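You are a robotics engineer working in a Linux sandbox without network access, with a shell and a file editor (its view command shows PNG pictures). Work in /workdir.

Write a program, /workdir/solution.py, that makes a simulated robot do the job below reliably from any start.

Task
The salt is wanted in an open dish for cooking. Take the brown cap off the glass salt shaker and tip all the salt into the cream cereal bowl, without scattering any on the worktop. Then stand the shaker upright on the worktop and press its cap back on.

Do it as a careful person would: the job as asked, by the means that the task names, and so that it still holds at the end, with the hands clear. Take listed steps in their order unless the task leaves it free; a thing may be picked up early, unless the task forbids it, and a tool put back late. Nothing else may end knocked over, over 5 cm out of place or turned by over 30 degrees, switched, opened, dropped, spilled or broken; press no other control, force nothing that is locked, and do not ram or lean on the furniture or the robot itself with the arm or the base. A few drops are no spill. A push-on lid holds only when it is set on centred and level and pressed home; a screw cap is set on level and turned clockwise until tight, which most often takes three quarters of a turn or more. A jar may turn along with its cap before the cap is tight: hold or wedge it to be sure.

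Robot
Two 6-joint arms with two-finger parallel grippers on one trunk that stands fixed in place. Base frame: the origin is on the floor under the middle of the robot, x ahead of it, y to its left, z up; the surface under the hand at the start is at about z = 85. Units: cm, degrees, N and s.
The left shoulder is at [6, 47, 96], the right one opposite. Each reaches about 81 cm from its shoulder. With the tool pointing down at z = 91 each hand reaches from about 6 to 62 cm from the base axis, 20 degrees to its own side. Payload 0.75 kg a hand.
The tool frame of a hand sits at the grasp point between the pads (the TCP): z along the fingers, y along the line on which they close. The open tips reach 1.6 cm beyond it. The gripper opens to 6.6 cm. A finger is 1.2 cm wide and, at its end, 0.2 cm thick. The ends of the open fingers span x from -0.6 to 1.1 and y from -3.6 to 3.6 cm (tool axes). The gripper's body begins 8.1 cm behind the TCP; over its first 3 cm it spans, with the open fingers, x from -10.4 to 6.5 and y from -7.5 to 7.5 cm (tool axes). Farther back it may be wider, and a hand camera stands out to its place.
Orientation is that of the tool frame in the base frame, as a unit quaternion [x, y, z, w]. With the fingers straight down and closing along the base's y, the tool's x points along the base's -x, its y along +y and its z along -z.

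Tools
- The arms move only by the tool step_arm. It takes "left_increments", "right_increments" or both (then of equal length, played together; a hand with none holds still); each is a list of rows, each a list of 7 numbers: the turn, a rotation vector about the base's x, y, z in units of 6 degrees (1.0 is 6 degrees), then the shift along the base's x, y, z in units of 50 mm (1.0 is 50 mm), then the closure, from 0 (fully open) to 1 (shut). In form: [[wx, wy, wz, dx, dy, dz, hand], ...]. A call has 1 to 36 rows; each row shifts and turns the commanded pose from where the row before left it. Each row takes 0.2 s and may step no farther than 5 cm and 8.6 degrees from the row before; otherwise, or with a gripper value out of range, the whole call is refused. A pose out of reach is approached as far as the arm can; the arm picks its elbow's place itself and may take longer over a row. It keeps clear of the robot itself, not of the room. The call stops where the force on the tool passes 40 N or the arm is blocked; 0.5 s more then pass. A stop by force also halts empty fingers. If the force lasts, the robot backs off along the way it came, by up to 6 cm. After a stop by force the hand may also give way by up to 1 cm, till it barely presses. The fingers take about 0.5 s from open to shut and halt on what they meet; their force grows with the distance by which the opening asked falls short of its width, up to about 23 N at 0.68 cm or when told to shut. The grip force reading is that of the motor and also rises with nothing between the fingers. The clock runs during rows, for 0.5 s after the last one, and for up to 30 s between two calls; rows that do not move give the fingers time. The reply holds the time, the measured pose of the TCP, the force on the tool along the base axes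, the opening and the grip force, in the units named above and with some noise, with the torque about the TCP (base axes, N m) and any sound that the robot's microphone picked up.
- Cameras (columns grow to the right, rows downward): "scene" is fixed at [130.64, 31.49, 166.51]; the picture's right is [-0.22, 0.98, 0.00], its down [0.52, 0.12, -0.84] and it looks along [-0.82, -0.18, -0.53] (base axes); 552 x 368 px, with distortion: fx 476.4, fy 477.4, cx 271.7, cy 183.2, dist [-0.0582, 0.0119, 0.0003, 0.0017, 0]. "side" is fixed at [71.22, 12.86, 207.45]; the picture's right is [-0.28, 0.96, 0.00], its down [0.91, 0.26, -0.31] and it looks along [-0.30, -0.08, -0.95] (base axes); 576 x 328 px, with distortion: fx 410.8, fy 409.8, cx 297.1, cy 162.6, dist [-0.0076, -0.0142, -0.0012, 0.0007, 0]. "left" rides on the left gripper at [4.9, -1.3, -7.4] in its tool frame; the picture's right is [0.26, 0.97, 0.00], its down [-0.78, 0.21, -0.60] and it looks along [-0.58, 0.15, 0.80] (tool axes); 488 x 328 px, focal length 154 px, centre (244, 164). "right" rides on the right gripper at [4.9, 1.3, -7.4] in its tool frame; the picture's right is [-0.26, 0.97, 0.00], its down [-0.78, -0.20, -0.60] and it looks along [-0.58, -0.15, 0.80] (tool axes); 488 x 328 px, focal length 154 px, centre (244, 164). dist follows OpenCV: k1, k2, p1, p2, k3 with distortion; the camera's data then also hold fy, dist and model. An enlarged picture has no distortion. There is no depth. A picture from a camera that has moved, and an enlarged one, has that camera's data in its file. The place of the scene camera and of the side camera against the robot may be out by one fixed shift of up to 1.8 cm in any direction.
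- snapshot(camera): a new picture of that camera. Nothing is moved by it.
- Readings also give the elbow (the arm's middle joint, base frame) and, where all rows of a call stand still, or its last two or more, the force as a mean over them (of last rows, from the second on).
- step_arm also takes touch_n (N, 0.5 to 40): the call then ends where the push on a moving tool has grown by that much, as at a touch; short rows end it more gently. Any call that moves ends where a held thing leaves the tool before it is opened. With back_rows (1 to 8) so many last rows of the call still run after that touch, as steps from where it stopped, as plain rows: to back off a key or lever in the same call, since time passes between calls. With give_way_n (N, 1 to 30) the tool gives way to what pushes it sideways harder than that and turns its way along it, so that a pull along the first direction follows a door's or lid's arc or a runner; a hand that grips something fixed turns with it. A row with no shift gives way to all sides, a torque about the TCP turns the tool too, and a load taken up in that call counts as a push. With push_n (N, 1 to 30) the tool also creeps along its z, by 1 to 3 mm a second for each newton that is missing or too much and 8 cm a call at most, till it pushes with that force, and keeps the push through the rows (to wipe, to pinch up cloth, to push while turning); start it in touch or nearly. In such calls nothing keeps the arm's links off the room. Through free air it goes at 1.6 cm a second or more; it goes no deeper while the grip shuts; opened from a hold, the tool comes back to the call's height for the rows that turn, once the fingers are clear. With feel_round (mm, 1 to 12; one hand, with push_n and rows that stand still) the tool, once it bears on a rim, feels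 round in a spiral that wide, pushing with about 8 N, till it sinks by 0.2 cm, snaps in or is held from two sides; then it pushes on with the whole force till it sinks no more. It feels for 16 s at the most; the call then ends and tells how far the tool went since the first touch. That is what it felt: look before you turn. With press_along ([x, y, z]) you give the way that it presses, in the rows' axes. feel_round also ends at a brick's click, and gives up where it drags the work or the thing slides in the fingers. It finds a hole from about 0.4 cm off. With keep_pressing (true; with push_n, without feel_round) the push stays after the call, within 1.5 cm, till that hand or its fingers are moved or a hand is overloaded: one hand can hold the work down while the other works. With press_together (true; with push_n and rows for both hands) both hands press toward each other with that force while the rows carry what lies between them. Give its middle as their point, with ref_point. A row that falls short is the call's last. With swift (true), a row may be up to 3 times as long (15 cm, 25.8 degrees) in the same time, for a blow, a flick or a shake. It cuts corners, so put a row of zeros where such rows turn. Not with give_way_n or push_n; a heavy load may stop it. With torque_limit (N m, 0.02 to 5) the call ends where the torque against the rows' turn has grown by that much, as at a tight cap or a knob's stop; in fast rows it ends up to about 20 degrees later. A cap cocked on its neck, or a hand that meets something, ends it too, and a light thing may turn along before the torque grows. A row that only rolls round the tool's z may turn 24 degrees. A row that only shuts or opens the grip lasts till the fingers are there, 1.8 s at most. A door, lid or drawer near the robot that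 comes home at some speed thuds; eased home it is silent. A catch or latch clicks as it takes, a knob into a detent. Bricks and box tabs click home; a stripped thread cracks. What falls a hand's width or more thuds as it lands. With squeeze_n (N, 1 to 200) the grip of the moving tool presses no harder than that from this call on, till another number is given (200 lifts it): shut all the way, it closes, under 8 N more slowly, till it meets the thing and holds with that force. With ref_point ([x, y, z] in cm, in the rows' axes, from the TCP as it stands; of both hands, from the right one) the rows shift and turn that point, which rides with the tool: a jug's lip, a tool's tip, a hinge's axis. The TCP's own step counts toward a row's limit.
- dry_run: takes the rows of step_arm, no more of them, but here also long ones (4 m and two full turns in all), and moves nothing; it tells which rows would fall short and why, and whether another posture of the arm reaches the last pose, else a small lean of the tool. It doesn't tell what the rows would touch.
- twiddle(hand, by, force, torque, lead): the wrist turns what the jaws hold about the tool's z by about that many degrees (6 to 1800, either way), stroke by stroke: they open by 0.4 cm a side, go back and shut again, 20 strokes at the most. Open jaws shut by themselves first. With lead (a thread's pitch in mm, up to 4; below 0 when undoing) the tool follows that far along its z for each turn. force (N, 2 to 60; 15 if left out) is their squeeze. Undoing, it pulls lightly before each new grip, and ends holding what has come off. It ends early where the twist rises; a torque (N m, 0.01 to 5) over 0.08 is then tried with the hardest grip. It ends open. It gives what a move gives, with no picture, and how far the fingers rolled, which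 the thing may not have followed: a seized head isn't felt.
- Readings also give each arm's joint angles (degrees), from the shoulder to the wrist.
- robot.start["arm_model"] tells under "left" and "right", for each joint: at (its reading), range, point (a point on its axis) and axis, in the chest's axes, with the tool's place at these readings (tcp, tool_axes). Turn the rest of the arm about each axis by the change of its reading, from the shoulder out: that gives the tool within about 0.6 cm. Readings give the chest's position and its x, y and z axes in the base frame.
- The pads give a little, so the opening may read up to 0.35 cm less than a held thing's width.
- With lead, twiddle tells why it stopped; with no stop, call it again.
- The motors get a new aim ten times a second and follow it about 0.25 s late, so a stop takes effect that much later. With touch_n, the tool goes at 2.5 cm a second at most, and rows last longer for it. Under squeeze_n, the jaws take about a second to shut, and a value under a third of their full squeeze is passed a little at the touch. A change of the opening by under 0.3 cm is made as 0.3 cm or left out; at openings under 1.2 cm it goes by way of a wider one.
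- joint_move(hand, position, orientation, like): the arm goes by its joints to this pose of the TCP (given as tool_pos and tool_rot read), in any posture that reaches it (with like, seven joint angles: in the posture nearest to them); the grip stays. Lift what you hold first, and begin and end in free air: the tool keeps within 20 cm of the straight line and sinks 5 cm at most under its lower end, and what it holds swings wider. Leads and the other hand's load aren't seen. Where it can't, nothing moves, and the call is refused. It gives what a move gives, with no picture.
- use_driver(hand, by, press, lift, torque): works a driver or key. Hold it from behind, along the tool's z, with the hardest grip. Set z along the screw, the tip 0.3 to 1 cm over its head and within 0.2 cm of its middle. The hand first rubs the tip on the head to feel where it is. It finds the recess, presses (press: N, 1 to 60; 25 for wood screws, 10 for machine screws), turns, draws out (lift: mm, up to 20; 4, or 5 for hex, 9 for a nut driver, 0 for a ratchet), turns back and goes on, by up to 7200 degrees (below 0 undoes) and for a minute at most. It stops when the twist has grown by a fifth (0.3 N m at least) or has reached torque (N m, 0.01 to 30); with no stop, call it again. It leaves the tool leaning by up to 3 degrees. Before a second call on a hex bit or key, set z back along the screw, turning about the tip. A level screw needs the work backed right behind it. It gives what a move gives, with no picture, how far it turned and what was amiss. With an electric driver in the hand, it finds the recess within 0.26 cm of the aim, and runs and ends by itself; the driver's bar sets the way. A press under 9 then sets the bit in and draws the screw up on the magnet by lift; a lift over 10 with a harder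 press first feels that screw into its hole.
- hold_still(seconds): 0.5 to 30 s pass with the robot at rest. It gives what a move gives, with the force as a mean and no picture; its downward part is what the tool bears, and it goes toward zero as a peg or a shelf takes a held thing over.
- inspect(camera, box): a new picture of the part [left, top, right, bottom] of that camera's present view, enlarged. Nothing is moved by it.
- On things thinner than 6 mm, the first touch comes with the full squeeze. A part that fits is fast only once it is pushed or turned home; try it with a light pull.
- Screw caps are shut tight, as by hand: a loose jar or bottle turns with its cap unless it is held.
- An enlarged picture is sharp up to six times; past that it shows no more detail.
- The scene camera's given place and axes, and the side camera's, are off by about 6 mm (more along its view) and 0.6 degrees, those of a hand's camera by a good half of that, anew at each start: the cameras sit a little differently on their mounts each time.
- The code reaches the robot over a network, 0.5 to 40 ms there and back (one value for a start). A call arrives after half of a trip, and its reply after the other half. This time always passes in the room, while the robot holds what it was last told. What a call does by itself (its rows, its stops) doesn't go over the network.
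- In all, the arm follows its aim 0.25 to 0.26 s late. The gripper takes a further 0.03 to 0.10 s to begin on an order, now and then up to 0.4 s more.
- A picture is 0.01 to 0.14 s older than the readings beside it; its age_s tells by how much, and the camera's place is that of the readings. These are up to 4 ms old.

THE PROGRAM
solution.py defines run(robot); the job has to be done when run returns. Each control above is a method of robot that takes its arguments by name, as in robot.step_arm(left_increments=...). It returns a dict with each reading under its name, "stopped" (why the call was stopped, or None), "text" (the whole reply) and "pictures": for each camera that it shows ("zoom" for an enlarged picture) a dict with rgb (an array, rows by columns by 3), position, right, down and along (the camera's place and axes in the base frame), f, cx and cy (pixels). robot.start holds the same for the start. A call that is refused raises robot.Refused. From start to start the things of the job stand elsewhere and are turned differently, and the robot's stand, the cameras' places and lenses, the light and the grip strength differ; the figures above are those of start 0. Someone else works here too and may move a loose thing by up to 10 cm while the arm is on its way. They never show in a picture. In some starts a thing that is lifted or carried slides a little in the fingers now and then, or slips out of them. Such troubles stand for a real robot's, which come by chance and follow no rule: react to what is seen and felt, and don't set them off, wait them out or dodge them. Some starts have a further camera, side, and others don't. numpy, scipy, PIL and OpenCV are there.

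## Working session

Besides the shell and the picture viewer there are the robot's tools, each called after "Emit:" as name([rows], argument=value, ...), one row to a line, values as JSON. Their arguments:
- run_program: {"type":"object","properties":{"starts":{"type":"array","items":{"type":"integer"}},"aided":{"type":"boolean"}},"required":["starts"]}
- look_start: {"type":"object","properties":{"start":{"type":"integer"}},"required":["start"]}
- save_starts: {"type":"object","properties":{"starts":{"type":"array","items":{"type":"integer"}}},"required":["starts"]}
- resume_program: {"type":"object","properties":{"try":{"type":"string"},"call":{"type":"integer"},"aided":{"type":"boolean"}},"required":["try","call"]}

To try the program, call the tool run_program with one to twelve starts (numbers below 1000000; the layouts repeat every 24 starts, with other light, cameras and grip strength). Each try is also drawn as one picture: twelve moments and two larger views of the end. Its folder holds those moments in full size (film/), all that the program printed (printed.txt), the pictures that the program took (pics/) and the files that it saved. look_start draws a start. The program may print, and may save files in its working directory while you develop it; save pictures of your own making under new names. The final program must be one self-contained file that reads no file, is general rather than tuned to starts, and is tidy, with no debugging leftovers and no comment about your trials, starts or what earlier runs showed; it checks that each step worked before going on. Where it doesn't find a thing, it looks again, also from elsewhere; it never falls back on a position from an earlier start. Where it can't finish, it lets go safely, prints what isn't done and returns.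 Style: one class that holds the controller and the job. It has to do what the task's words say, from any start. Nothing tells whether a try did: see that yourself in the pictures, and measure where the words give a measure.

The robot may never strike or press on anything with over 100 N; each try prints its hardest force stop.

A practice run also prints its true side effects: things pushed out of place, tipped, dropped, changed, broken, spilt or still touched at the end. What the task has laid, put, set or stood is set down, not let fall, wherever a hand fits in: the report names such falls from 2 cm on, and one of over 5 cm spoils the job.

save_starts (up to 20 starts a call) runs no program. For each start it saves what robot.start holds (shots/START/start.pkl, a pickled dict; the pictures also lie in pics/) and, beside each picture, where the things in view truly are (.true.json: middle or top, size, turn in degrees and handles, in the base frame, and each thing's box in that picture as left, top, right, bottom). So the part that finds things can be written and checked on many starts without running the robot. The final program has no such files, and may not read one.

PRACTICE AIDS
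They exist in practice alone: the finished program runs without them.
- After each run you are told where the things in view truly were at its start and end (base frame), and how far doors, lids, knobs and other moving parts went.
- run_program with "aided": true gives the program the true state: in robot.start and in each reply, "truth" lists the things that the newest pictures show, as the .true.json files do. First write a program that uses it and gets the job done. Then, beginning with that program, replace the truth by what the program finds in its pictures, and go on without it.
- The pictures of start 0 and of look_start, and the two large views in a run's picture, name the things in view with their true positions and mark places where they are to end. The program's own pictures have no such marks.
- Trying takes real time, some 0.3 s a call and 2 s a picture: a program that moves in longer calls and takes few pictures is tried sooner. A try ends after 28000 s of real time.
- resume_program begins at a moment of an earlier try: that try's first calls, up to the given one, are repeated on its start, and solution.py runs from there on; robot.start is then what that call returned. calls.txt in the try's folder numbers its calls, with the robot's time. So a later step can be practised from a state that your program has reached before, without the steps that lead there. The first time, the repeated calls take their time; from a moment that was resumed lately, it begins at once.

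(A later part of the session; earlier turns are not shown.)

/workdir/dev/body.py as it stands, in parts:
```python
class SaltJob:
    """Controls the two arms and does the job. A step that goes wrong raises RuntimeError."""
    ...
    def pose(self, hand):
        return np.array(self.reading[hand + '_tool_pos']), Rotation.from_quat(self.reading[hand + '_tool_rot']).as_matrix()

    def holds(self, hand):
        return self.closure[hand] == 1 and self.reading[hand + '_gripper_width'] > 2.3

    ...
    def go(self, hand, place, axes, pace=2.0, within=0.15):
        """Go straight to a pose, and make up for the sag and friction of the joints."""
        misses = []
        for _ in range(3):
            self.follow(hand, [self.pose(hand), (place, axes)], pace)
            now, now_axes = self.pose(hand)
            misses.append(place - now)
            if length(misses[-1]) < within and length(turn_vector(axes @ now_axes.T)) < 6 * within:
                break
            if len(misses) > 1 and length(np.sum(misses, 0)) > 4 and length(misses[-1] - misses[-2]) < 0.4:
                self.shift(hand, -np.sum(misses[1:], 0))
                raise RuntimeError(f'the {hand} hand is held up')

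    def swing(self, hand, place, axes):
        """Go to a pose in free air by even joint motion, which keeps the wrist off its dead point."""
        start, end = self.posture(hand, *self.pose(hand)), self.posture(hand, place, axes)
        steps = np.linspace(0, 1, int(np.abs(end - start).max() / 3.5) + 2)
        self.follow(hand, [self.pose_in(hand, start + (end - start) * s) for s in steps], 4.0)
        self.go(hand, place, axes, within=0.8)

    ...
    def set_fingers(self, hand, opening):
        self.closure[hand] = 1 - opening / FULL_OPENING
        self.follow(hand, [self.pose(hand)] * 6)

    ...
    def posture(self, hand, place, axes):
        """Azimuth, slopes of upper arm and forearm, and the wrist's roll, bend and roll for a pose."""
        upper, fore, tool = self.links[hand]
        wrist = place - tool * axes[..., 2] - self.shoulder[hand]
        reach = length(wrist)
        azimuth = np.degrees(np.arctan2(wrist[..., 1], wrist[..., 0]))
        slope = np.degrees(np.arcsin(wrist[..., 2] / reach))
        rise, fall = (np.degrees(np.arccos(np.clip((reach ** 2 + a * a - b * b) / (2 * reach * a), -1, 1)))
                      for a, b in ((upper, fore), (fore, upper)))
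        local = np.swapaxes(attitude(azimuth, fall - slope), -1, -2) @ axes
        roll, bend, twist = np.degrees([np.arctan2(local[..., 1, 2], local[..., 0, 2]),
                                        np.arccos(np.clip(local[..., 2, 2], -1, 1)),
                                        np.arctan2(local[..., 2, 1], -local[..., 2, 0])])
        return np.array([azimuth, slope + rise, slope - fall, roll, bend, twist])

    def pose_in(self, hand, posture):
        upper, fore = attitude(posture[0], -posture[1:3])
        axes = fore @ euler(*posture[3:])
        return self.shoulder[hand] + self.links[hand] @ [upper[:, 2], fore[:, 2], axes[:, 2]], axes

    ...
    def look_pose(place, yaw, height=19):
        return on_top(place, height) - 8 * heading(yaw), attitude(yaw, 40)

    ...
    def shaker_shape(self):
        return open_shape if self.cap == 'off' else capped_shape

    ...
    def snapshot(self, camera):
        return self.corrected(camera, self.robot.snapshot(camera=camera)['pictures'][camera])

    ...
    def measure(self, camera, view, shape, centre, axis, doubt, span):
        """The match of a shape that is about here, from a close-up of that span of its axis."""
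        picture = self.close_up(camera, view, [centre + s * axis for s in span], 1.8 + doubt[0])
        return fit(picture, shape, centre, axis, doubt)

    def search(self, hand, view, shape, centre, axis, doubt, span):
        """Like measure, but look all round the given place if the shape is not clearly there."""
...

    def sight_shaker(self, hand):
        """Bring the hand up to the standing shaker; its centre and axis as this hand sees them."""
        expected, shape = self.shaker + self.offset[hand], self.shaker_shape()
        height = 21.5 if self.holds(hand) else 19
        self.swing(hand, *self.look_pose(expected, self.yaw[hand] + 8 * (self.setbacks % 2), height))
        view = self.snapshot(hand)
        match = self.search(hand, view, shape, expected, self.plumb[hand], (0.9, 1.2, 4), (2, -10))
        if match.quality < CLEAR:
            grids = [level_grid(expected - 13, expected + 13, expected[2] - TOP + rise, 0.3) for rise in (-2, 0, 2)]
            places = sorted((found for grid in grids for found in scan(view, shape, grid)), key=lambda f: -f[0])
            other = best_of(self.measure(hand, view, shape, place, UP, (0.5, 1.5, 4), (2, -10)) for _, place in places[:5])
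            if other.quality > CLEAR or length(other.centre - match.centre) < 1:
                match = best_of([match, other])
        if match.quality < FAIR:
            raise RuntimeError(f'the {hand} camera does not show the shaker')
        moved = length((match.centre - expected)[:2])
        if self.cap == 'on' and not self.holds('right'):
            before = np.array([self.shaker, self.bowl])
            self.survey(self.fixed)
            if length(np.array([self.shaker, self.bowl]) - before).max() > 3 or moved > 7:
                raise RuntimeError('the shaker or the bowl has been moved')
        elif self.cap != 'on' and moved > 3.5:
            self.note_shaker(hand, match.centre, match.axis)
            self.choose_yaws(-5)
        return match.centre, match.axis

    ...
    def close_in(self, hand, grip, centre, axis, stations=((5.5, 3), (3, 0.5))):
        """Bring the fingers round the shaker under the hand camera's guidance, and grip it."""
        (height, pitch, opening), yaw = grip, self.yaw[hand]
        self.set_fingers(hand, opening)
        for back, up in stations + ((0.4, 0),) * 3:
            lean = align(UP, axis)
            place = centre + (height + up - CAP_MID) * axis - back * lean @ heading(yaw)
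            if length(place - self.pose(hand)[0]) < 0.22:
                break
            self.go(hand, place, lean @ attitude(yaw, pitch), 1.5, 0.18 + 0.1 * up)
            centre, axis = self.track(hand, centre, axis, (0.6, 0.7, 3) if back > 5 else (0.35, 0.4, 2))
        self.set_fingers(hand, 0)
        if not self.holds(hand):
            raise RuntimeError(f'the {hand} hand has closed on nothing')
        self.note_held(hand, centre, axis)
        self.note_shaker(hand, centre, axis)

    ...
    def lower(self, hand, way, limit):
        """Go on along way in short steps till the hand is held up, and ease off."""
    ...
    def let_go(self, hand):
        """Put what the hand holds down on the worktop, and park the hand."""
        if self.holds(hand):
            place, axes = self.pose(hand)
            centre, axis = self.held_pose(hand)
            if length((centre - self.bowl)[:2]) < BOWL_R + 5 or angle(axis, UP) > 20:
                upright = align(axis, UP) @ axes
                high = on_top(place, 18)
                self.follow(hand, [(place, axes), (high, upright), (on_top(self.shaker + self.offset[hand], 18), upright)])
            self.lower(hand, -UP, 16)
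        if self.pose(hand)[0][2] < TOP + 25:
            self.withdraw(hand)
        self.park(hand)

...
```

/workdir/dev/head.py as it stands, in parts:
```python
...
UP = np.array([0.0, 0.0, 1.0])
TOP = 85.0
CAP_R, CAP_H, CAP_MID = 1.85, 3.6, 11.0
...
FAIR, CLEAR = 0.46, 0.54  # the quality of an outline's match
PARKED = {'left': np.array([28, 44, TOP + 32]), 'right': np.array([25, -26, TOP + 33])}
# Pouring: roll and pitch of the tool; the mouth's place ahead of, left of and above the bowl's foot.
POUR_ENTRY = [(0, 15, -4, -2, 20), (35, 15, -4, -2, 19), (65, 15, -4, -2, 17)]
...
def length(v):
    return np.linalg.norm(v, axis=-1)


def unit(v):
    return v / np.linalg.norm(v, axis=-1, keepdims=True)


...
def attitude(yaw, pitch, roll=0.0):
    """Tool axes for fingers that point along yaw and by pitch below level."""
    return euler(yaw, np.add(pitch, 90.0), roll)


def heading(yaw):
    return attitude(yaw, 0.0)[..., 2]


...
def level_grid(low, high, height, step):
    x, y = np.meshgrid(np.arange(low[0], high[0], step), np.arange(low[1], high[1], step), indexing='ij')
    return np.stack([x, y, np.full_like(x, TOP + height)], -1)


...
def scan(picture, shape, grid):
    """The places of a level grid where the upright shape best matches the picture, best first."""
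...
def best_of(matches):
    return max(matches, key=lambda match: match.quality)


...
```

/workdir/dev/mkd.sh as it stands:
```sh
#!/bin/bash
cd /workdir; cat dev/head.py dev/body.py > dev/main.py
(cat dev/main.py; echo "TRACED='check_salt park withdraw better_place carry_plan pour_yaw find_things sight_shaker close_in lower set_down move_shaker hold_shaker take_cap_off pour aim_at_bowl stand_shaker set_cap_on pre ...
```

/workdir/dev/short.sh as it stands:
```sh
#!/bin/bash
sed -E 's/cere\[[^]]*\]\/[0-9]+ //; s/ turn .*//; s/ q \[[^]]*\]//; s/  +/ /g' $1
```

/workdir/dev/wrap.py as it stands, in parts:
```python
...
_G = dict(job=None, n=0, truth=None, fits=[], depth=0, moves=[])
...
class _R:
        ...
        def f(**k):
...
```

Emit:
run_program(starts=[0,1,4,5,8,9,11,14,17,18,19,21], aided=true)

```text
start 0: the program ran to its end; ended at 254 s after 295 calls; force stops 0; side effects: none; picture: runs/030_start0/film.png
truly, at the start (base frame, cm): salt shaker middle [50.5, -4.8, 90.2], turned 1.0 degrees; cereal bowl middle [42.5, -18.7, 88.4], turned -103.0 degrees; middle worktop top [60.0, -11.0, 85.0], turned -90.0 degrees; lid middle [50.5, -4.8, 96.0], turned 1.0 degrees; right ring button middle [39.0, 44.0, 85.7], slid to -0.0 (shut 0.0, open 0.2); right minus key middle [39.0, 39.8, 85.7], slid to -0.0 (shut 0.0, open 0.2); right plus key middle [39.0, 35.6, 85.7], slid to -0.0 (shut 0.0, open 0.2); left plus key middle [39.0, 67.6, 85.7], slid to -0.0 (shut 0.0, open 0.2); left minus key middle [39.0, 71.8, 85.7], slid to -0.0 (shut 0.0, open 0.2); left ring button middle [39.0, 76.0, 85.7], slid to -0.0 (shut 0.0, open 0.2); lid middle [39.5, 88.4, 106.8], turned -18.0 degrees
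truly, at the end (base frame, cm): salt shaker middle [43.4, 2.1, 90.2], turned -2.0 degrees; cereal bowl middle [42.5, -18.7, 88.4], turned -103.0 degrees; middle worktop top [60.0, -11.0, 85.0], turned -90.0 degrees; right ring button middle [39.0, 44.0, 85.7], slid to -0.0 (shut 0.0, open 0.2); right minus key middle [39.0, 39.8, 85.7], slid to -0.0 (shut 0.0, open 0.2); right plus key middle [39.0, 35.6, 85.7], slid to -0.0 (shut 0.0, open 0.2); lid middle [43.4, 2.1, 96.0], turned 18.0 degrees; left plus key middle [39.0, 67.6, 85.7], slid to -0.0 (shut 0.0, open 0.2); left minus key middle [39.0, 71.8, 85.7], slid to -0.0 (shut 0.0, open 0.2)
truly, parts that move: right ring button slides from 0 (shut) to 2 (open) mm: -0 at the start, -0 to -0 on the way, -0 at the end; right minus key slides from 0 (shut) to 2 (open) mm: -0 at the start, -0 to -0 on the way, -0 at the end; right plus key slides from 0 (shut) to 2 (open) mm: -0 at the start, -0 to -0 on the way, -0 at the end; left plus key slides from 0 (shut) to 2 (open) mm: -0 at the start, -0 to -0 on the way, -0 at the end; left minus key slides from 0 (shut) to 2 (open) mm: -0 at the start, -0 to -0 on the way, -0 at the end; left ring button slides from 0 (shut) to 2 (open) mm: -0 at the start, -0 to -0 on the way, -0 at the end; cutlery drawer slides from 0 (shut) to 400 (open) mm: 0 at the start, 0 to 0 on the way, 0 at the end
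fake move ('on', 'left') [-0.8 -4.9  0. ]
Setback: the shaker or the bowl has been moved
fake move ('on', 'right') [ 6.6 -4.1  0. ]
Setback: the shaker or the bowl has been moved
fake bowl [-0.3 -9.1  0. ]
fake move ('off', 'left') [ 6.6 -5.5  0. ]
Setback: the left hand is held up
Setback: the left camera does not show the shaker
Setback: the left hand is held up
Setback: the left camera does not show the shaker

start 1: the program ran to its end; ended at 297 s after 347 calls; force stops 0; side effects: none; picture: runs/030_start1/film.png
truly, at the start (base frame, cm): salt shaker middle [52.0, 10.7, 90.2], turned -95.0 degrees; cereal bowl middle [47.5, -2.1, 88.4], turned -81.0 degrees; middle worktop top [60.0, 9.0, 85.0], turned -90.0 degrees; lid middle [52.0, 10.7, 96.0], turned -95.0 degrees
truly, at the end (base frame, cm): salt shaker middle [43.8, 17.1, 90.2], turned -93.0 degrees; cereal bowl middle [47.5, -2.1, 88.4], turned -81.0 degrees; middle worktop top [60.0, 9.0, 85.0], turned -90.0 degrees; right plus key middle [39.0, 55.6, 85.7], slid to -0.0 (shut 0.0, open 0.2); right minus key middle [39.0, 59.8, 85.7], slid to -0.0 (shut 0.0, open 0.2); lid middle [43.8, 17.1, 96.0], turned -77.0 degrees; right ring button middle [39.0, 64.0, 85.7], slid to -0.0 (shut 0.0, open 0.2)
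truly, parts that move: right plus key slides from 0 (shut) to 2 (open) mm: -0 at the start, -0 to -0 on the way, -0 at the end; right minus key slides from 0 (shut) to 2 (open) mm: -0 at the start, -0 to -0 on the way, -0 at the end; right ring button slides from 0 (shut) to 2 (open) mm: -0 at the start, -0 to -0 on the way, -0 at the end; cutlery drawer slides from 0 (shut) to 400 (open) mm: 0 at the start, 0 to 0 on the way, 0 at the end; grill control flap turns from 0 (shut) to 42 (open) degrees: -0 at the start, -0 to -0 on the way, -0 at the end
fake move ('on', 'left') [ 3.5 -5.1  0. ]
Setback: the shaker or the bowl has been moved
fake move ('on', 'right') [7.2 4.9 0. ]
Setback: the shaker or the bowl has been moved
fake bowl [-4.6  5.2  0. ]
fake move ('off', 'left') [7.5 2.3 0. ]
Setback: the left camera does not show the shaker
Setback: the left hand is held up
Setback: the left camera does not show the shaker
Setback: the left hand is held up
Setback: the left camera does not show the shaker

start 4: the program ran to its end; ended at 230 s after 239 calls; force stops 0; side effects: none; picture: runs/030_start4/film.png
truly, at the start (base frame, cm): salt shaker middle [57.2, 10.0, 90.2], turned 100.0 degrees; cereal bowl middle [39.9, -13.9, 88.4], turned -75.0 degrees; middle worktop top [60.0, -1.0, 85.0], turned -90.0 degrees; lid middle [57.2, 10.0, 96.0], turned 100.0 degrees
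truly, at the end (base frame, cm): salt shaker middle [46.9, 9.0, 90.2], turned 101.0 degrees; cereal bowl middle [39.9, -13.9, 88.4], turned -75.0 degrees; middle worktop top [60.0, -1.0, 85.0], turned -90.0 degrees; right plus key middle [39.0, 45.6, 85.7], slid to -0.0 (shut 0.0, open 0.2); right minus key middle [39.0, 49.8, 85.7], slid to -0.0 (shut 0.0, open 0.2); right ring button middle [39.0, 54.0, 85.7], slid to -0.0 (shut 0.0, open 0.2)
truly, parts that move: right plus key slides from 0 (shut) to 2 (open) mm: -0 at the start, -0 to -0 on the way, -0 at the end; right minus key slides from 0 (shut) to 2 (open) mm: -0 at the start, -0 to -0 on the way, -0 at the end; right ring button slides from 0 (shut) to 2 (open) mm: -0 at the start, -0 to -0 on the way, -0 at the end; cutlery drawer slides from 0 (shut) to 400 (open) mm: 0 at the start, 0 to 0 on the way, 0 at the end; grill control flap turns from 0 (shut) to 42 (open) degrees: -0 at the start, -0 to -0 on the way, -0 at the end
fake move ('on', 'left') [-1.6 -7.1  0. ]
Setback: the shaker or the bowl has been moved
fake move ('on', 'right') [ 3.1 -5.   0. ]
Setback: the shaker or the bowl has been moved
fake bowl [-2.5  3.6  0. ]
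fake move ('off', 'left') [-4.9  1.1  0. ]

start 5: the program ran to its end; ended at 171 s after 192 calls; force stops 0; side effects: none; picture: runs/030_start5/film.png
truly, at the start (base frame, cm): salt shaker middle [33.1, 10.2, 90.2], turned -178.0 degrees; cereal bowl middle [48.9, 0.8, 88.4], turned -90.0 degrees; middle worktop top [60.0, 9.0, 85.0], turned -90.0 degrees; lid middle [33.1, 10.2, 96.0], turned -178.0 degrees; dish rack middle [61.8, -39.9, 97.4], turned -90.0 degrees; drip tray middle [61.1, -43.5, 88.4], turned -90.0 degrees
truly, at the end (base frame, cm): salt shaker middle [32.3, 10.7, 90.2], turned 180.0 degrees; cereal bowl middle [48.9, 0.8, 88.4], turned -90.0 degrees; middle worktop top [60.0, 9.0, 85.0], turned -90.0 degrees; right plus key middle [39.0, 55.6, 85.7], slid to -0.0 (shut 0.0, open 0.2); right minus key middle [39.0, 59.8, 85.7], slid to -0.0 (shut 0.0, open 0.2); right ring button middle [39.0, 64.0, 85.7], slid to -0.0 (shut 0.0, open 0.2); lid middle [32.3, 10.7, 96.0], turned 169.0 degrees
truly, parts that move: right plus key slides from 0 (shut) to 2 (open) mm: -0 at the start, -0 to -0 on the way, -0 at the end; right minus key slides from 0 (shut) to 2 (open) mm: -0 at the start, -0 to -0 on the way, -0 at the end; right ring button slides from 0 (shut) to 2 (open) mm: -0 at the start, -0 to -0 on the way, -0 at the end; hob power button slides from 0 (shut) to 2 (open) mm: -0 at the start, -0 to -0 on the way, -0 at the end; cutlery drawer slides from 0 (shut) to 400 (open) mm: 0 at the start, 0 to 0 on the way, 0 at the end
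fake move ('on', 'right') [-4.8  0.9  0. ]
Setback: the shaker or the bowl has been moved
fake bowl [4.4 0.5 0. ]
fake move ('off', 'left') [ 4.3 -2.3  0. ]

start 8: the program ran to its end; ended at 236 s after 258 calls; force stops 0; side effects: none; picture: runs/030_start8/film.png
truly, at the start (base frame, cm): salt shaker middle [59.1, -1.6, 90.2], turned -100.0 degrees; cereal bowl middle [42.5, -10.3, 88.4], turned -47.0 degrees; middle worktop top [60.0, -11.0, 85.0], turned -90.0 degrees; lid middle [59.1, -1.6, 96.0], turned -100.0 degrees; right plus key middle [39.0, 35.6, 85.7], slid to -0.0 (shut 0.0, open 0.2); right minus key middle [39.0, 39.8, 85.7], slid to -0.0 (shut 0.0, open 0.2)
truly, at the end (base frame, cm): salt shaker middle [42.2, 10.7, 90.2], turned -111.0 degrees; cereal bowl middle [42.5, -10.3, 88.4], turned -47.0 degrees; middle worktop top [60.0, -11.0, 85.0], turned -90.0 degrees; right plus key middle [39.0, 35.6, 85.7], slid to -0.0 (shut 0.0, open 0.2); lid middle [42.2, 10.7, 96.0], turned -95.0 degrees
truly, parts that move: right plus key slides from 0 (shut) to 2 (open) mm: -0 at the start, -0 to -0 on the way, -0 at the end; right minus key slides from 0 (shut) to 2 (open) mm: -0 at the start, -0 to -0 on the way, -0 at the end; right ring button slides from 0 (shut) to 2 (open) mm: -0 at the start, -0 to -0 on the way, -0 at the end; left plus key slides from 0 (shut) to 2 (open) mm: -0 at the start, -0 to -0 on the way, -0 at the end; left minus key slides from 0 (shut) to 2 (open) mm: -0 at the start, -0 to -0 on the way, -0 at the end; cutlery drawer slides from 0 (shut) to 400 (open) mm: 0 at the start, 0 to 0 on the way, 0 at the end; grill control flap turns from 0 (shut) to 42 (open) degrees: -0 at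 the start, -0 to -0 on the way, -0 at the end
fake move ('on', 'left') [-4.7 -4.1  0. ]
Setback: the shaker or the bowl has been moved
fake move ('on', 'right') [7.5 2.5 0. ]
Setback: the shaker or the bowl has been moved
fake bowl [ 9.6 -0.2  0. ]
fake move ('off', 'left') [ 2.  -4.1  0. ]
Setback: the left camera does not show the shaker

start 9: the program ran to its end; ended at 220 s after 232 calls; force stops 0; side effects: none; picture: runs/030_start9/film.png
truly, at the start (base frame, cm): salt shaker middle [53.2, -6.1, 90.2], turned 150.0 degrees; cereal bowl middle [43.5, -23.4, 88.4], turned 55.0 degrees; middle worktop top [55.0, -11.0, 85.0], turned -90.0 degrees; right ring button middle [34.0, 44.0, 85.7], slid to -0.0 (shut 0.0, open 0.2); right minus key middle [34.0, 39.8, 85.7], slid to -0.0 (shut 0.0, open 0.2); right plus key middle [34.0, 35.6, 85.7], slid to -0.0 (shut 0.0, open 0.2); lid middle [53.2, -6.1, 96.0], turned 150.0 degrees; left plus key middle [34.0, 67.6, 85.7], slid to -0.0 (shut 0.0, open 0.2); left minus key middle [34.0, 71.8, 85.7], slid to -0.0 (shut 0.0, open 0.2); left ring button middle [34.0, 76.0, 85.7], slid to -0.0 (shut 0.0, open 0.2); lid middle [49.8, 85.4, 106.8], turned -18.0 degrees
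truly, at the end (base frame, cm): salt shaker middle [42.9, -2.2, 90.2], turned 153.0 degrees; cereal bowl middle [43.5, -23.4, 88.4], turned 55.0 degrees; middle worktop top [55.0, -11.0, 85.0], turned -90.0 degrees; right ring button middle [34.0, 44.0, 85.7], slid to -0.0 (shut 0.0, open 0.2); right minus key middle [34.0, 39.8, 85.7], slid to -0.0 (shut 0.0, open 0.2); right plus key middle [34.0, 35.6, 85.7], slid to -0.0 (shut 0.0, open 0.2); lid middle [42.9, -2.2, 96.0], turned 175.0 degrees
truly, parts that move: right ring button slides from 0 (shut) to 2 (open) mm: -0 at the start, -0 to -0 on the way, -0 at the end; right minus key slides from 0 (shut) to 2 (open) mm: -0 at the start, -0 to -0 on the way, -0 at the end; right plus key slides from 0 (shut) to 2 (open) mm: -0 at the start, -0 to -0 on the way, -0 at the end; left plus key slides from 0 (shut) to 2 (open) mm: -0 at the start, -0 to -0 on the way, -0 at the end; left minus key slides from 0 (shut) to 2 (open) mm: -0 at the start, -0 to -0 on the way, -0 at the end; left ring button slides from 0 (shut) to 2 (open) mm: -0 at the start, -0 to -0 on the way, -0 at the end; cutlery drawer slides from 0 (shut) to 400 (open) mm: 0 at the start, 0 to 0 on the way, 0 at the end
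fake move ('on', 'left') [-2.3  4.3  0. ]
Setback: the shaker or the bowl has been moved
fake move ('on', 'right') [-0.8  5.4  0. ]
Setback: the shaker or the bowl has been moved
fake bowl [-3.8  1.5  0. ]
fake move ('off', 'left') [-2.5 -3.7  0. ]

start 11: the program ran to its end; ended at 176 s after 181 calls; force stops 0; side effects: none; picture: runs/030_start11/film.png
truly, at the start (base frame, cm): salt shaker middle [47.0, -3.9, 90.2], turned 89.0 degrees; cereal bowl middle [42.1, -27.2, 88.4], turned -69.0 degrees; middle worktop top [65.0, -16.0, 85.0], turned -90.0 degrees; lid middle [47.0, -3.9, 96.0], turned 89.0 degrees; right ring button middle [44.0, 39.0, 85.7], slid to -0.0 (shut 0.0, open 0.2); right minus key middle [44.0, 34.8, 85.7], slid to -0.0 (shut 0.0, open 0.2); left plus key middle [44.0, 62.6, 85.7], slid to -0.0 (shut 0.0, open 0.2); right plus key middle [44.0, 30.6, 85.7], slid to -0.0 (shut 0.0, open 0.2); lid middle [40.7, 83.4, 106.8], turned -18.0 degrees; left minus key middle [44.0, 66.8, 85.7], slid to -0.0 (shut 0.0, open 0.2); left ring button middle [44.0, 71.0, 85.7], slid to -0.0 (shut 0.0, open 0.2); soy sauce bottle middle [40.7, 83.4, 96.2], turned -18.0 degrees
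truly, at the end (base frame, cm): salt shaker middle [47.9, -3.9, 90.2], turned 93.0 degrees; cereal bowl middle [42.1, -27.2, 88.4], turned -69.0 degrees; middle worktop top [65.0, -16.0, 85.0], turned -90.0 degrees; right ring button middle [44.0, 39.0, 85.7], slid to -0.0 (shut 0.0, open 0.2); right minus key middle [44.0, 34.8, 85.7], slid to -0.0 (shut 0.0, open 0.2); right plus key middle [44.0, 30.6, 85.7], slid to -0.0 (shut 0.0, open 0.2); lid middle [47.9, -3.9, 96.0], turned 118.0 degrees
truly, parts that move: right ring button slides from 0 (shut) to 2 (open) mm: -0 at the start, -0 to -0 on the way, -0 at the end; right minus key slides from 0 (shut) to 2 (open) mm: -0 at the start, -0 to -0 on the way, -0 at the end; left plus key slides from 0 (shut) to 2 (open) mm: -0 at the start, -0 to -0 on the way, -0 at the end; right plus key slides from 0 (shut) to 2 (open) mm: -0 at the start, -0 to -0 on the way, -0 at the end; left minus key slides from 0 (shut) to 2 (open) mm: -0 at the start, -0 to -0 on the way, -0 at the end; left ring button slides from 0 (shut) to 2 (open) mm: -0 at the start, -0 to -0 on the way, -0 at the end; grill control flap turns from 0 (shut) to 42 (open) degrees: -0 at the start, -0 to -0 on the way, -0 at the end; cutlery drawer slides from 0 (shut) to 400 (open) mm: 0 at the start, 0 to 0 on the way, 0 at the end
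fake move ('on', 'right') [2.2 7.1 0. ]
Setback: the shaker or the bowl has been moved
fake bowl [-6.7 -0.3  0. ]
fake move ('off', 'left') [-4.9 -0.3  0. ]

start 14: the program ran to its end; ended at 180 s after 181 calls; force stops 0; side effects: none; picture: runs/030_start14/film.png
truly, at the start (base frame, cm): salt shaker middle [36.1, 20.5, 90.2], turned 134.0 degrees; cereal bowl middle [48.0, -5.8, 88.4], turned 128.0 degrees; middle worktop top [60.0, 9.0, 85.0], turned -90.0 degrees; lid middle [36.1, 20.5, 96.0], turned 134.0 degrees; dish rack middle [61.8, -39.9, 97.4], turned -90.0 degrees; drip tray middle [61.1, -43.5, 88.4], turned -90.0 degrees
truly, at the end (base frame, cm): salt shaker middle [35.7, 21.0, 90.2], turned 137.0 degrees; cereal bowl middle [48.0, -5.8, 88.4], turned 128.0 degrees; middle worktop top [60.0, 9.0, 85.0], turned -90.0 degrees; lid middle [35.7, 21.0, 96.0], turned 124.0 degrees; right plus key middle [39.0, 55.6, 85.7], slid to -0.0 (shut 0.0, open 0.2); right minus key middle [39.0, 59.8, 85.7], slid to -0.0 (shut 0.0, open 0.2); right ring button middle [39.0, 64.0, 85.7], slid to -0.0 (shut 0.0, open 0.2)
truly, parts that move: right plus key slides from 0 (shut) to 2 (open) mm: -0 at the start, -0 to -0 on the way, -0 at the end; right minus key slides from 0 (shut) to 2 (open) mm: -0 at the start, -0 to -0 on the way, -0 at the end; right ring button slides from 0 (shut) to 2 (open) mm: -0 at the start, -0 to -0 on the way, -0 at the end; hob power button slides from 0 (shut) to 2 (open) mm: -0 at the start, -0 to -0 on the way, -0 at the end; cutlery drawer slides from 0 (shut) to 400 (open) mm: 0 at the start, 0 to 0 on the way, 0 at the end; grill control flap turns from 0 (shut) to 42 (open) degrees: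 -0 at the start, -0 to -0 on the way, -0 at the end
fake move ('on', 'right') [-8.   0.1  0. ]
Setback: the shaker or the bowl has been moved
fake bowl [ 3.8 -4.9  0. ]
fake move ('off', 'left') [-3.9  9.   0. ]

start 17: the program ran to its end; ended at 239 s after 319 calls; force stops 0; side effects: none; picture: runs/030_start17/film.png
truly, at the start (base frame, cm): salt shaker middle [47.0, 10.3, 90.2], turned 4.0 degrees; cereal bowl middle [51.1, -15.8, 88.4], turned -35.0 degrees; middle worktop top [60.0, -1.0, 85.0], turned -90.0 degrees; lid middle [47.0, 10.3, 96.0], turned 4.0 degrees
truly, at the end (base frame, cm): salt shaker middle [46.7, 8.9, 90.2], turned 0.0 degrees; cereal bowl middle [51.1, -15.8, 88.4], turned -35.0 degrees; middle worktop top [60.0, -1.0, 85.0], turned -90.0 degrees
truly, parts that move: cutlery drawer slides from 0 (shut) to 400 (open) mm: 0 at the start, 0 to 0 on the way, 0 at the end; grill control flap turns from 0 (shut) to 42 (open) degrees: -0 at the start, -0 to -0 on the way, -0 at the end; right plus key slides from 0 (shut) to 2 (open) mm: -0 at the start, -0 to -0 on the way, -0 at the end; right minus key slides from 0 (shut) to 2 (open) mm: -0 at the start, -0 to -0 on the way, -0 at the end; right ring button slides from 0 (shut) to 2 (open) mm: -0 at the start, -0 to -0 on the way, -0 at the end
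fake move ('on', 'right') [0.6 4.5 0. ]
Setback: the shaker or the bowl has been moved
fake bowl [ 2.  -8.3  0. ]
fake move ('off', 'left') [ 0.1 -4.6  0. ]
Setback: the left camera does not show the shaker
Setback: the left camera does not show the shaker
Setback: the left camera does not show the shaker
Setback: the left camera does not show the shaker
Setback: the left camera does not show the shaker
Setback: the left camera does not show the shaker
Setback: the left camera does not show the shaker
Setback: the left camera does not show the shaker
Setback: the left camera does not show the shaker
Setback: the left camera does not show the shaker
Setback: the left camera does not show the shaker
Setback: what the hand holds has not met the worktop
Not done: the cap is not pressed back on the shaker.

start 18: the program ran to its end; ended at 233 s after 268 calls; force stops 0; side effects: none; picture: runs/030_start18/film.png
truly, at the start (base frame, cm): salt shaker middle [66.3, 9.9, 90.2], turned 109.0 degrees; cereal bowl middle [43.7, -9.6, 88.4], turned 66.0 degrees; middle worktop top [65.0, 4.0, 85.0], turned -90.0 degrees; dish rack middle [66.8, -44.9, 97.4], turned -90.0 degrees; lid middle [66.3, 9.9, 96.0], turned 109.0 degrees
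truly, at the end (base frame, cm): salt shaker middle [43.0, 10.9, 90.2], turned 112.0 degrees; cereal bowl middle [43.7, -9.6, 88.4], turned 66.0 degrees; middle worktop top [65.0, 4.0, 85.0], turned -90.0 degrees; right minus key middle [44.0, 54.8, 85.7], slid to -0.0 (shut 0.0, open 0.2); right ring button middle [44.0, 59.0, 85.7], slid to -0.0 (shut 0.0, open 0.2); lid middle [43.0, 10.9, 96.0], turned 134.0 degrees
truly, parts that move: right plus key slides from 0 (shut) to 2 (open) mm: -0 at the start, -0 to -0 on the way, -0 at the end; right minus key slides from 0 (shut) to 2 (open) mm: -0 at the start, -0 to -0 on the way, -0 at the end; right ring button slides from 0 (shut) to 2 (open) mm: -0 at the start, -0 to -0 on the way, -0 at the end; cutlery drawer slides from 0 (shut) to 400 (open) mm: 0 at the start, 0 to 0 on the way, 0 at the end; grill control flap turns from 0 (shut) to 42 (open) degrees: -0 at the start, -0 to -0 on the way, -0 at the end
fake move ('on', 'left') [ 9.4 -1.   0. ]
Setback: the shaker or the bowl has been moved
fake move ('on', 'right') [4.9 4.7 0. ]
Setback: the shaker or the bowl has been moved
fake bowl [-4.4  0.9  0. ]
fake move ('off', 'left') [-1.7 -4.8  0. ]

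start 19: the program ran to its end; ended at 172 s after 189 calls; force stops 0; side effects: none; picture: runs/030_start19/film.png
truly, at the start (base frame, cm): salt shaker middle [48.2, -2.0, 90.2], turned -83.0 degrees; cereal bowl middle [60.9, -16.9, 88.4], turned 96.0 degrees; middle worktop top [60.0, -11.0, 85.0], turned -90.0 degrees; right ring button middle [39.0, 44.0, 85.7], slid to -0.0 (shut 0.0, open 0.2); right minus key middle [39.0, 39.8, 85.7], slid to -0.0 (shut 0.0, open 0.2); lid middle [48.2, -2.0, 96.0], turned -83.0 degrees; right plus key middle [39.0, 35.6, 85.7], slid to -0.0 (shut 0.0, open 0.2); left plus key middle [39.0, 67.6, 85.7], slid to -0.0 (shut 0.0, open 0.2); left minus key middle [39.0, 71.8, 85.7], slid to -0.0 (shut 0.0, open 0.2)
truly, at the end (base frame, cm): salt shaker middle [49.4, -1.8, 90.2], turned -82.0 degrees; cereal bowl middle [60.9, -16.9, 88.4], turned 96.0 degrees; middle worktop top [60.0, -11.0, 85.0], turned -90.0 degrees; right ring button middle [39.0, 44.0, 85.7], slid to -0.0 (shut 0.0, open 0.2); right minus key middle [39.0, 39.8, 85.7], slid to -0.0 (shut 0.0, open 0.2); lid middle [49.4, -1.8, 96.0], turned -56.0 degrees
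truly, parts that move: right ring button slides from 0 (shut) to 2 (open) mm: -0 at the start, -0 to -0 on the way, -0 at the end; right minus key slides from 0 (shut) to 2 (open) mm: -0 at the start, -0 to -0 on the way, -0 at the end; right plus key slides from 0 (shut) to 2 (open) mm: -0 at the start, -0 to -0 on the way, -0 at the end; left plus key slides from 0 (shut) to 2 (open) mm: -0 at the start, -0 to -0 on the way, -0 at the end; left minus key slides from 0 (shut) to 2 (open) mm: -0 at the start, -0 to -0 on the way, -0 at the end; cutlery drawer slides from 0 (shut) to 400 (open) mm: 0 at the start, 0 to 0 on the way, 0 at the end; grill control flap turns from 0 (shut) to 42 (open) degrees: -0 at the start, -0 to -0 on the way, -0 at the end
fake move ('on', 'right') [-7.5  4.6  0. ]
Setback: the shaker or the bowl has been moved
fake bowl [ 7.2 -3.5  0. ]
fake move ('off', 'left') [9.6 1.6 0. ]

start 21: the program ran to its end; ended at 173 s after 196 calls; force stops 0; side effects: none; picture: runs/030_start21/film.png
truly, at the start (base frame, cm): salt shaker middle [33.6, 12.3, 90.2], turned -164.0 degrees; cereal bowl middle [59.3, -13.9, 88.4], turned 167.0 degrees; middle worktop top [60.0, -1.0, 85.0], turned -90.0 degrees; lid middle [33.6, 12.3, 96.0], turned -164.0 degrees
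truly, at the end (base frame, cm): salt shaker middle [33.1, 12.9, 90.2], turned -176.0 degrees; cereal bowl middle [59.3, -13.9, 88.4], turned 167.0 degrees; middle worktop top [60.0, -1.0, 85.0], turned -90.0 degrees; lid middle [33.1, 12.9, 96.0], turned 174.0 degrees
truly, parts that move: right plus key slides from 0 (shut) to 2 (open) mm: -0 at the start, -0 to -0 on the way, -0 at the end; right minus key slides from 0 (shut) to 2 (open) mm: -0 at the start, -0 to -0 on the way, -0 at the end; right ring button slides from 0 (shut) to 2 (open) mm: -0 at the start, -0 to -0 on the way, -0 at the end; hob power button slides from 0 (shut) to 2 (open) mm: -0 at the start, -0 to -0 on the way, -0 at the end; cutlery drawer slides from 0 (shut) to 400 (open) mm: 0 at the start, 0 to 0 on the way, 0 at the end; grill control flap turns from 0 (shut) to 42 (open) degrees: -0 at the start, -0 to -0 on the way, -0 at the end
fake move ('on', 'right') [-8.4  3.6  0. ]
Setback: the shaker or the bowl has been moved
fake bowl [0.7 8.9 0. ]
fake move ('off', 'left') [-3.6  5.3  0. ]
```

```bash
cd /workdir; dev/short.sh runs/030_start17/log.txt | awk '/> set_cap_on/{c++} c>=1 && c<=2' | grep -v 'FIT.*q 0.[012]' | sed 's/lid\[.*//' | cut -c1-150 | head -60; for s in 0 1; do echo; dev/short.sh runs/030_start$s/log.txt | grep -B9 -m1 'held up' | cut -c1-170; done
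```

```text
 121.0 > set_cap_on
 121.0 #128 FIT44 cap_shape [ 49.75 20.62 100.95] [1.1 3.7] d [-0.05 -0.02 0.03] q 0.63 | salt[47.0, 10.3, 90.2]/0 
 121.0 > sight_shaker left
 121.0 #129 step l n=8 [ 47.61 13.1 106.52] F [ 1. 0. -7.] w 3.51
 123.7 #130 step l n=1 [ 48.02 13.36 106.63] F [-9. 4. -3.] w 3.51
 124.4 #134 SCAN open_shape 0.35 [44. -2.3] 0.33 [38.6 -7.4] 0.27 [46.7 1. ] | salt[47.0, 10.3, 90.2]/0 
 124.4 #134 SCAN open_shape 0.39 [34.4 -4.7] 0.36 [38.9 -7.4] 0.34 [44.3 1. ] | salt[47.0, 10.3, 90.2]/0 
 124.4 #134 SCAN open_shape 0.44 [59. -5.6] 0.39 [36.5 -0.2] 0.38 [34.1 -6.2] | salt[47.0, 10.3, 90.2]/0 
 124.4 ! sight_shaker RuntimeError('the left camera does not show the shaker')
 124.4 ! set_cap_on RuntimeError('the left camera does not show the shaker')
 124.4 > recover
 124.4 > keep_cap_aside
 124.4 #140 step l n=5 [ 49.83 16.03 101.88] F [-15. 3. -0.] w 3.51
 129.1 > let_go right
 129.1 > park right
 129.1 > set_cap_on
 129.1 #142 FIT61 cap_shape [ 49.88 15.74 100.73] [1.2 2.9] d [ 0.04 -0.02 0.04] q 0.64 | salt[47.0, 10.3, 90.2]/0 
 129.1 > sight_shaker left
 129.1 #143 step l n=6 [ 49.18 13.05 106.14] F [-0. 1. -8.] w 3.51
 131.1 #144 step l n=1 [ 49.02 13.08 106.57] F [12. -3. -2.] w 3.51
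 131.8 #148 SCAN open_shape 0.36 [46.1 -1.7] 0.32 [34.1 -7.7] 0.31 [41.9 -3.5] | salt[47.0, 10.3, 90.2]/0 
 131.8 #148 SCAN open_shape 0.41 [36.2 -5.6] 0.33 [35.9 -1.4] 0.33 [46.4 1. ] | salt[47.0, 10.3, 90.2]/0 
 131.8 #148 SCAN open_shape 0.42 [38. -1.7] 0.39 [35.6 -7.1] 0.34 [38. 8.5] | salt[47.0, 10.3, 90.2]/0 
 131.8 ! sight_shaker RuntimeError('the left camera does not show the shaker')
 131.8 ! set_cap_on RuntimeError('the left camera does not show the shaker')
 131.8 > recover
 131.8 > keep_cap_aside
 131.8 #154 step l n=4 [ 49.46 16.15 102.21] F [ 2. -1. 4.] w 3.51
 135.8 > let_go right
 135.8 > park right

 178.0 > check_salt
 178.0 #199 SCAN rim_shape 0.79 [ 41.9 -18.9] 0.46 [38. 33.2] 0.41 [38.4 19.2] | salt[42.3, 2.4, 90.2]/0 lid[45.8, 12.5, 103.0]/2
 178.0 > set_cap_on
 178.0 #202 FIT79 cap_shape [ 45.91 12.42 103.17] [1. 1.7] d [-0.05 -0.05 -0. ] q 0.59 | salt[42.3, 2.4, 90.2]/0 lid[45.8, 12.5, 103.0]/2
 178.0 > sight_shaker left
 178.0 #203 step l n=10 [ 49.99 5.24 104.53] F [-5. 3. 1.] w 3.52
 181.0 #204 step l n=2 [ 49.87 5.37 105.57] F [ 3. -1. -6.] w 3.52
 181.9 #205 step l n=2 [ 49.92 5.4 105.74] F [-10. 5. 0.] w 3.52
 182.9 #206 step l n=2 [ 48.35 6.34 103.35] F [ 28. -16. 5.] w 3.52
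 183.8 ! sight_shaker RuntimeError('the left hand is held up')

 211.0 #242 FIT109 open_shape [48.6 22.42 99. ] [ 4.1 -7.2] d [ 0.44 -0.27 -0.06] q 0.27 | salt[42.8, 17.7, 90.2]/0 lid[52.9, 26.6, 103.4]/19
 211.0 #243 FIT110 open_shape [37.62 13.52 96.12] [2.1 0.6] d [-0.95 -1.38 -0.94] q 0.28 | salt[42.8, 17.7, 90.2]/0 lid[52.9, 26.6, 103.4]/19
 211.0 ! sight_shaker RuntimeError('the left camera does not show the shaker')
 211.0 ! set_cap_on RuntimeError('the left camera does not show the shaker')
 211.0 > recover
 211.0 > keep_cap_aside
 211.0 #244 step l n=4 [ 54.03 29.16 102.66] F [2. 1. 3.] w 3.48
 215.1 #245 step l n=2 [ 54.22 28.85 102.7 ] F [-13. -0. 2.] w 3.48
 216.1 #246 step l n=2 [ 51.34 28.94 101.16] F [32. -0. 0.] w 3.48
 217.0 ! keep_cap_aside RuntimeError('the left hand is held up')
```

```bash
cd /workdir; ls runs/030_start17/pics | sed -n 1,400p | grep png | tr '\n' ' ' | cut -c1-1500; cat runs/030_start17/calls.txt | sed -n 120,136p | cut -c1-150
```

```text
000_left.png 000_right.png 000_scene.png 000_side.png 001_left.png 004_right.png 008_side.png 009_zoom.png 010_scene.png 011_zoom.png 015_right.png 016_zoom.png 017_zoom.png 018_zoom.png 019_zoom.png 020_zoom.png 021_zoom.png 022_zoom.png 023_zoom.png 024_side.png 025_zoom.png 026_scene.png 027_zoom.png 033_side.png 034_zoom.png 035_scene.png 036_zoom.png 040_right.png 041_zoom.png 042_side.png 043_zoom.png 044_scene.png 045_zoom.png 050_right.png 051_zoom.png 053_right.png 054_zoom.png 056_right.png 057_zoom.png 062_left.png 063_zoom.png 066_left.png 067_zoom.png 070_left.png 071_zoom.png 073_left.png 074_zoom.png 076_left.png 077_zoom.png 081_left.png 082_zoom.png 084_right.png 085_zoom.png 088_right.png 089_zoom.png 090_side.png 091_scene.png 094_right.png 095_zoom.png 097_side.png 098_scene.png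 100_right.png 101_zoom.png 103_side.png 104_scene.png 105_right.png 106_zoom.png 110_right.png 111_zoom.png 114_right.png 115_zoom.png 116_side.png 117_scene.png 119_right.png 120_zoom.png 122_right.png 123_zoom.png 126_right.png 127_zoom.png 139_side.png 140_zoom.png 141_left.png 142_zoom.png 145_left.png 146_zoom.png 147_zoom.png 148_zoom.png 149_zoom.png 151_zoom.png 152_zoom.png 153_zoom.png 154_zoom.png 156_left.png 157_zoom.png 160_left.png 161_zoom.png 162_zoom.png 163_zoom.png 164_zoom.png 166_zoom.png 167_zoom.png 168_zoom.png 169_zoom.png 171_left.png 172_zoom.png 175_left.png 176_zoom.png 177_zoom.png 178_zoom.png 179_zoom.png 180_zoom.png 181_zoom.png 182_zoom.png 184_z
120 109.8 s step_arm
121 111.5 s step_arm
122 113.8 s step_arm
123 120.1 s step_arm
124 121.0 s step_arm
125 121.0 s snapshot
126 121.4 s inspect
127 121.5 s snapshot
128 121.5 s inspect
129 123.7 s step_arm
130 124.4 s step_arm
131 124.4 s snapshot
132 124.4 s inspect
133 124.6 s inspect
134 126.0 s inspect
135 126.6 s inspect
136 126.8 s inspect
```

```bash
cd /workdir; python3 - <<'EOF'
import cv2,numpy as np
P='runs/030_start17/pics/'
a=[cv2.resize(cv2.imread(P+n+'.png'),(732,492),interpolation=cv2.INTER_CUBIC) for n in ('145_left','160_left','139_side','146_zoom')]
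cv2.imwrite('dev/t.png',np.vstack([np.hstack(a[:2]),np.hstack(a[2:])]))
EOF
```

```text
(no output)
```

View /workdir/dev/t.png

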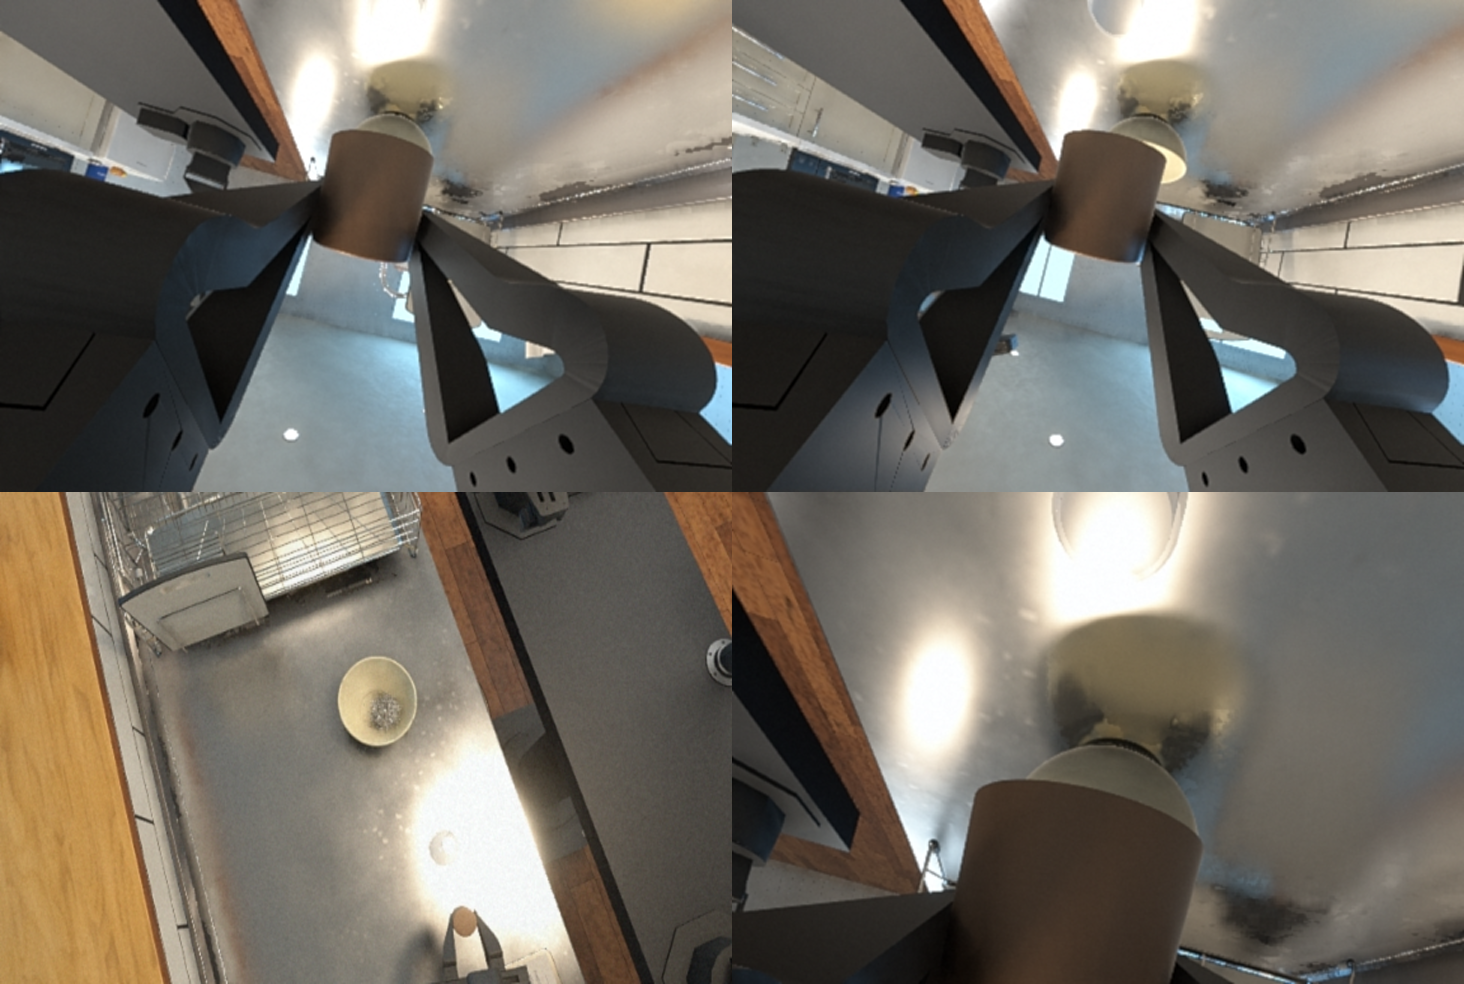

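```bash
cd /workdir; python3 - <<'EOF'
h=open('dev/head.py').read(); b=open('dev/body.py').read()
def rep(s,a,c):
    assert s.count(a)==1,a
    return s.replace(a,c)
i=b.index('    def sight_shaker(self, hand):'); j=b.index('        moved = length((match.centre - expected)[:2])')
b=b[:i]+'''    def spot_shaker(self, hand, expected):
        """The best match for the standing shaker in the hand's view, at or round the expected place."""
        view, shape, span = self.snapshot(hand), self.shaker_shape(), (2, -10)
        match = self.search(hand, view, shape, expected, self.plumb[hand], (0.9, 1.2, 4), span)
        if match.quality < CLEAR:
            grids = [level_grid(expected - 13, expected + 13, expected[2] - TOP + rise, 0.3) for rise in (-2, 0, 2)]
            places = sorted((found for grid in grids for found in scan(view, shape, grid)), key=lambda f: -f[0])
            other = best_of(self.measure(hand, view, shape, place, UP, (0.5, 1.5, 4), span) for _, place in places[:5])
            if other.quality > CLEAR or length(other.centre - match.centre) < 1:
                match = best_of([match, other])
        return match

    def sight_shaker(self, hand):
        """Bring the hand up to the standing shaker; its centre and axis as this hand sees them."""
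        expected, yaw = self.shaker + self.offset[hand], self.yaw[hand] + 8 * (self.setbacks % 2)
        for back, left in VIEWPOINTS:
            aim = expected - back * heading(yaw) + left * heading(yaw + 90)
            self.swing(hand, *self.look_pose(aim, yaw, 21.5 if self.holds(hand) else 19))
            match = self.spot_shaker(hand, expected)
            if match.quality > FAIR:
                break
        else:
            raise RuntimeError(f'the {hand} camera does not show the shaker')
'''+b[j:]
b=rep(b,'''        misses = []
''','''        place, misses = self.pose_in(hand, self.posture(hand, place, axes))[0], []
''')
b=rep(b,'''        reach = length(wrist)
        azimuth = np.degrees(np.arctan2(wrist[..., 1], wrist[..., 0]))
        slope = np.degrees(np.arcsin(wrist[..., 2] / reach))
''','''        reach = np.minimum(length(wrist), upper + fore - 0.4)
        azimuth = np.degrees(np.arctan2(wrist[..., 1], wrist[..., 0]))
        slope = np.degrees(np.arcsin(unit(wrist)[..., 2]))
''')
b=rep(b,'''(0.35, 0.4, 2))
        self.set_fingers(hand, 0)''','''(0.35, 0.4, 2))
        if length(centre + (height - CAP_MID) * axis - self.pose(hand)[0]) > 1.6:
            raise RuntimeError(f'the {hand} hand has not got round the shaker')
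        self.set_fingers(hand, 0)''')
b=rep(b,"self.lower(hand, -UP, 16)","self.lower(hand, -UP, 24)")
h=rep(h,"# Pouring:","# Where a hand looks for the shaker from: how far back and to the left of its usual place.\nVIEWPOINTS = [(0, 0), (8, 6), (5, -7)]\n# Pouring:")
open('dev/head.py','w').write(h); open('dev/body.py','w').write(b)
EOF
cat > dev/e14.py <<'EOF'
# repeat the search for the open shaker with pretend moves; report errors
_rng = np.random.default_rng()
_sco = SaltJob.set_cap_on
_done = []
def sco_(self):
    if not _done:
        _done.append(1); keep = self.shaker.copy(), self.offset['left'].copy(), self.plumb['left'].copy(), dict(self.yaw)
        ref, _ = self.sight_shaker('left'); out = []
        a0 = _rng.uniform(0, 360)
        for k in range(6):
            d = _rng.uniform(4, 10) * heading(a0 + 60 * k)
            self.shaker, self.offset['left'], self.plumb['left'], self.yaw = keep[0] + d, keep[1].copy(), keep[2].copy(), dict(keep[3])
            n = _G['n']
            try: c, _ = self.sight_shaker('left'); r = '%.1f' % length(c - ref)
            except RuntimeError as e: r = str(e)[-14:]
            loc = -d @ attitude(keep[3]['left'], 0)
            out.append('(%+.0f,%+.0f):%s/%d' % (loc[2], loc[1], r, _G['n'] - n))
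        print(*out)
        self.shaker, self.offset['left'], self.plumb['left'], self.yaw = keep
    _sco(self)
SaltJob.set_cap_on = sco_
EOF
dev/mkd.sh e14
```

```text
(no output)
```

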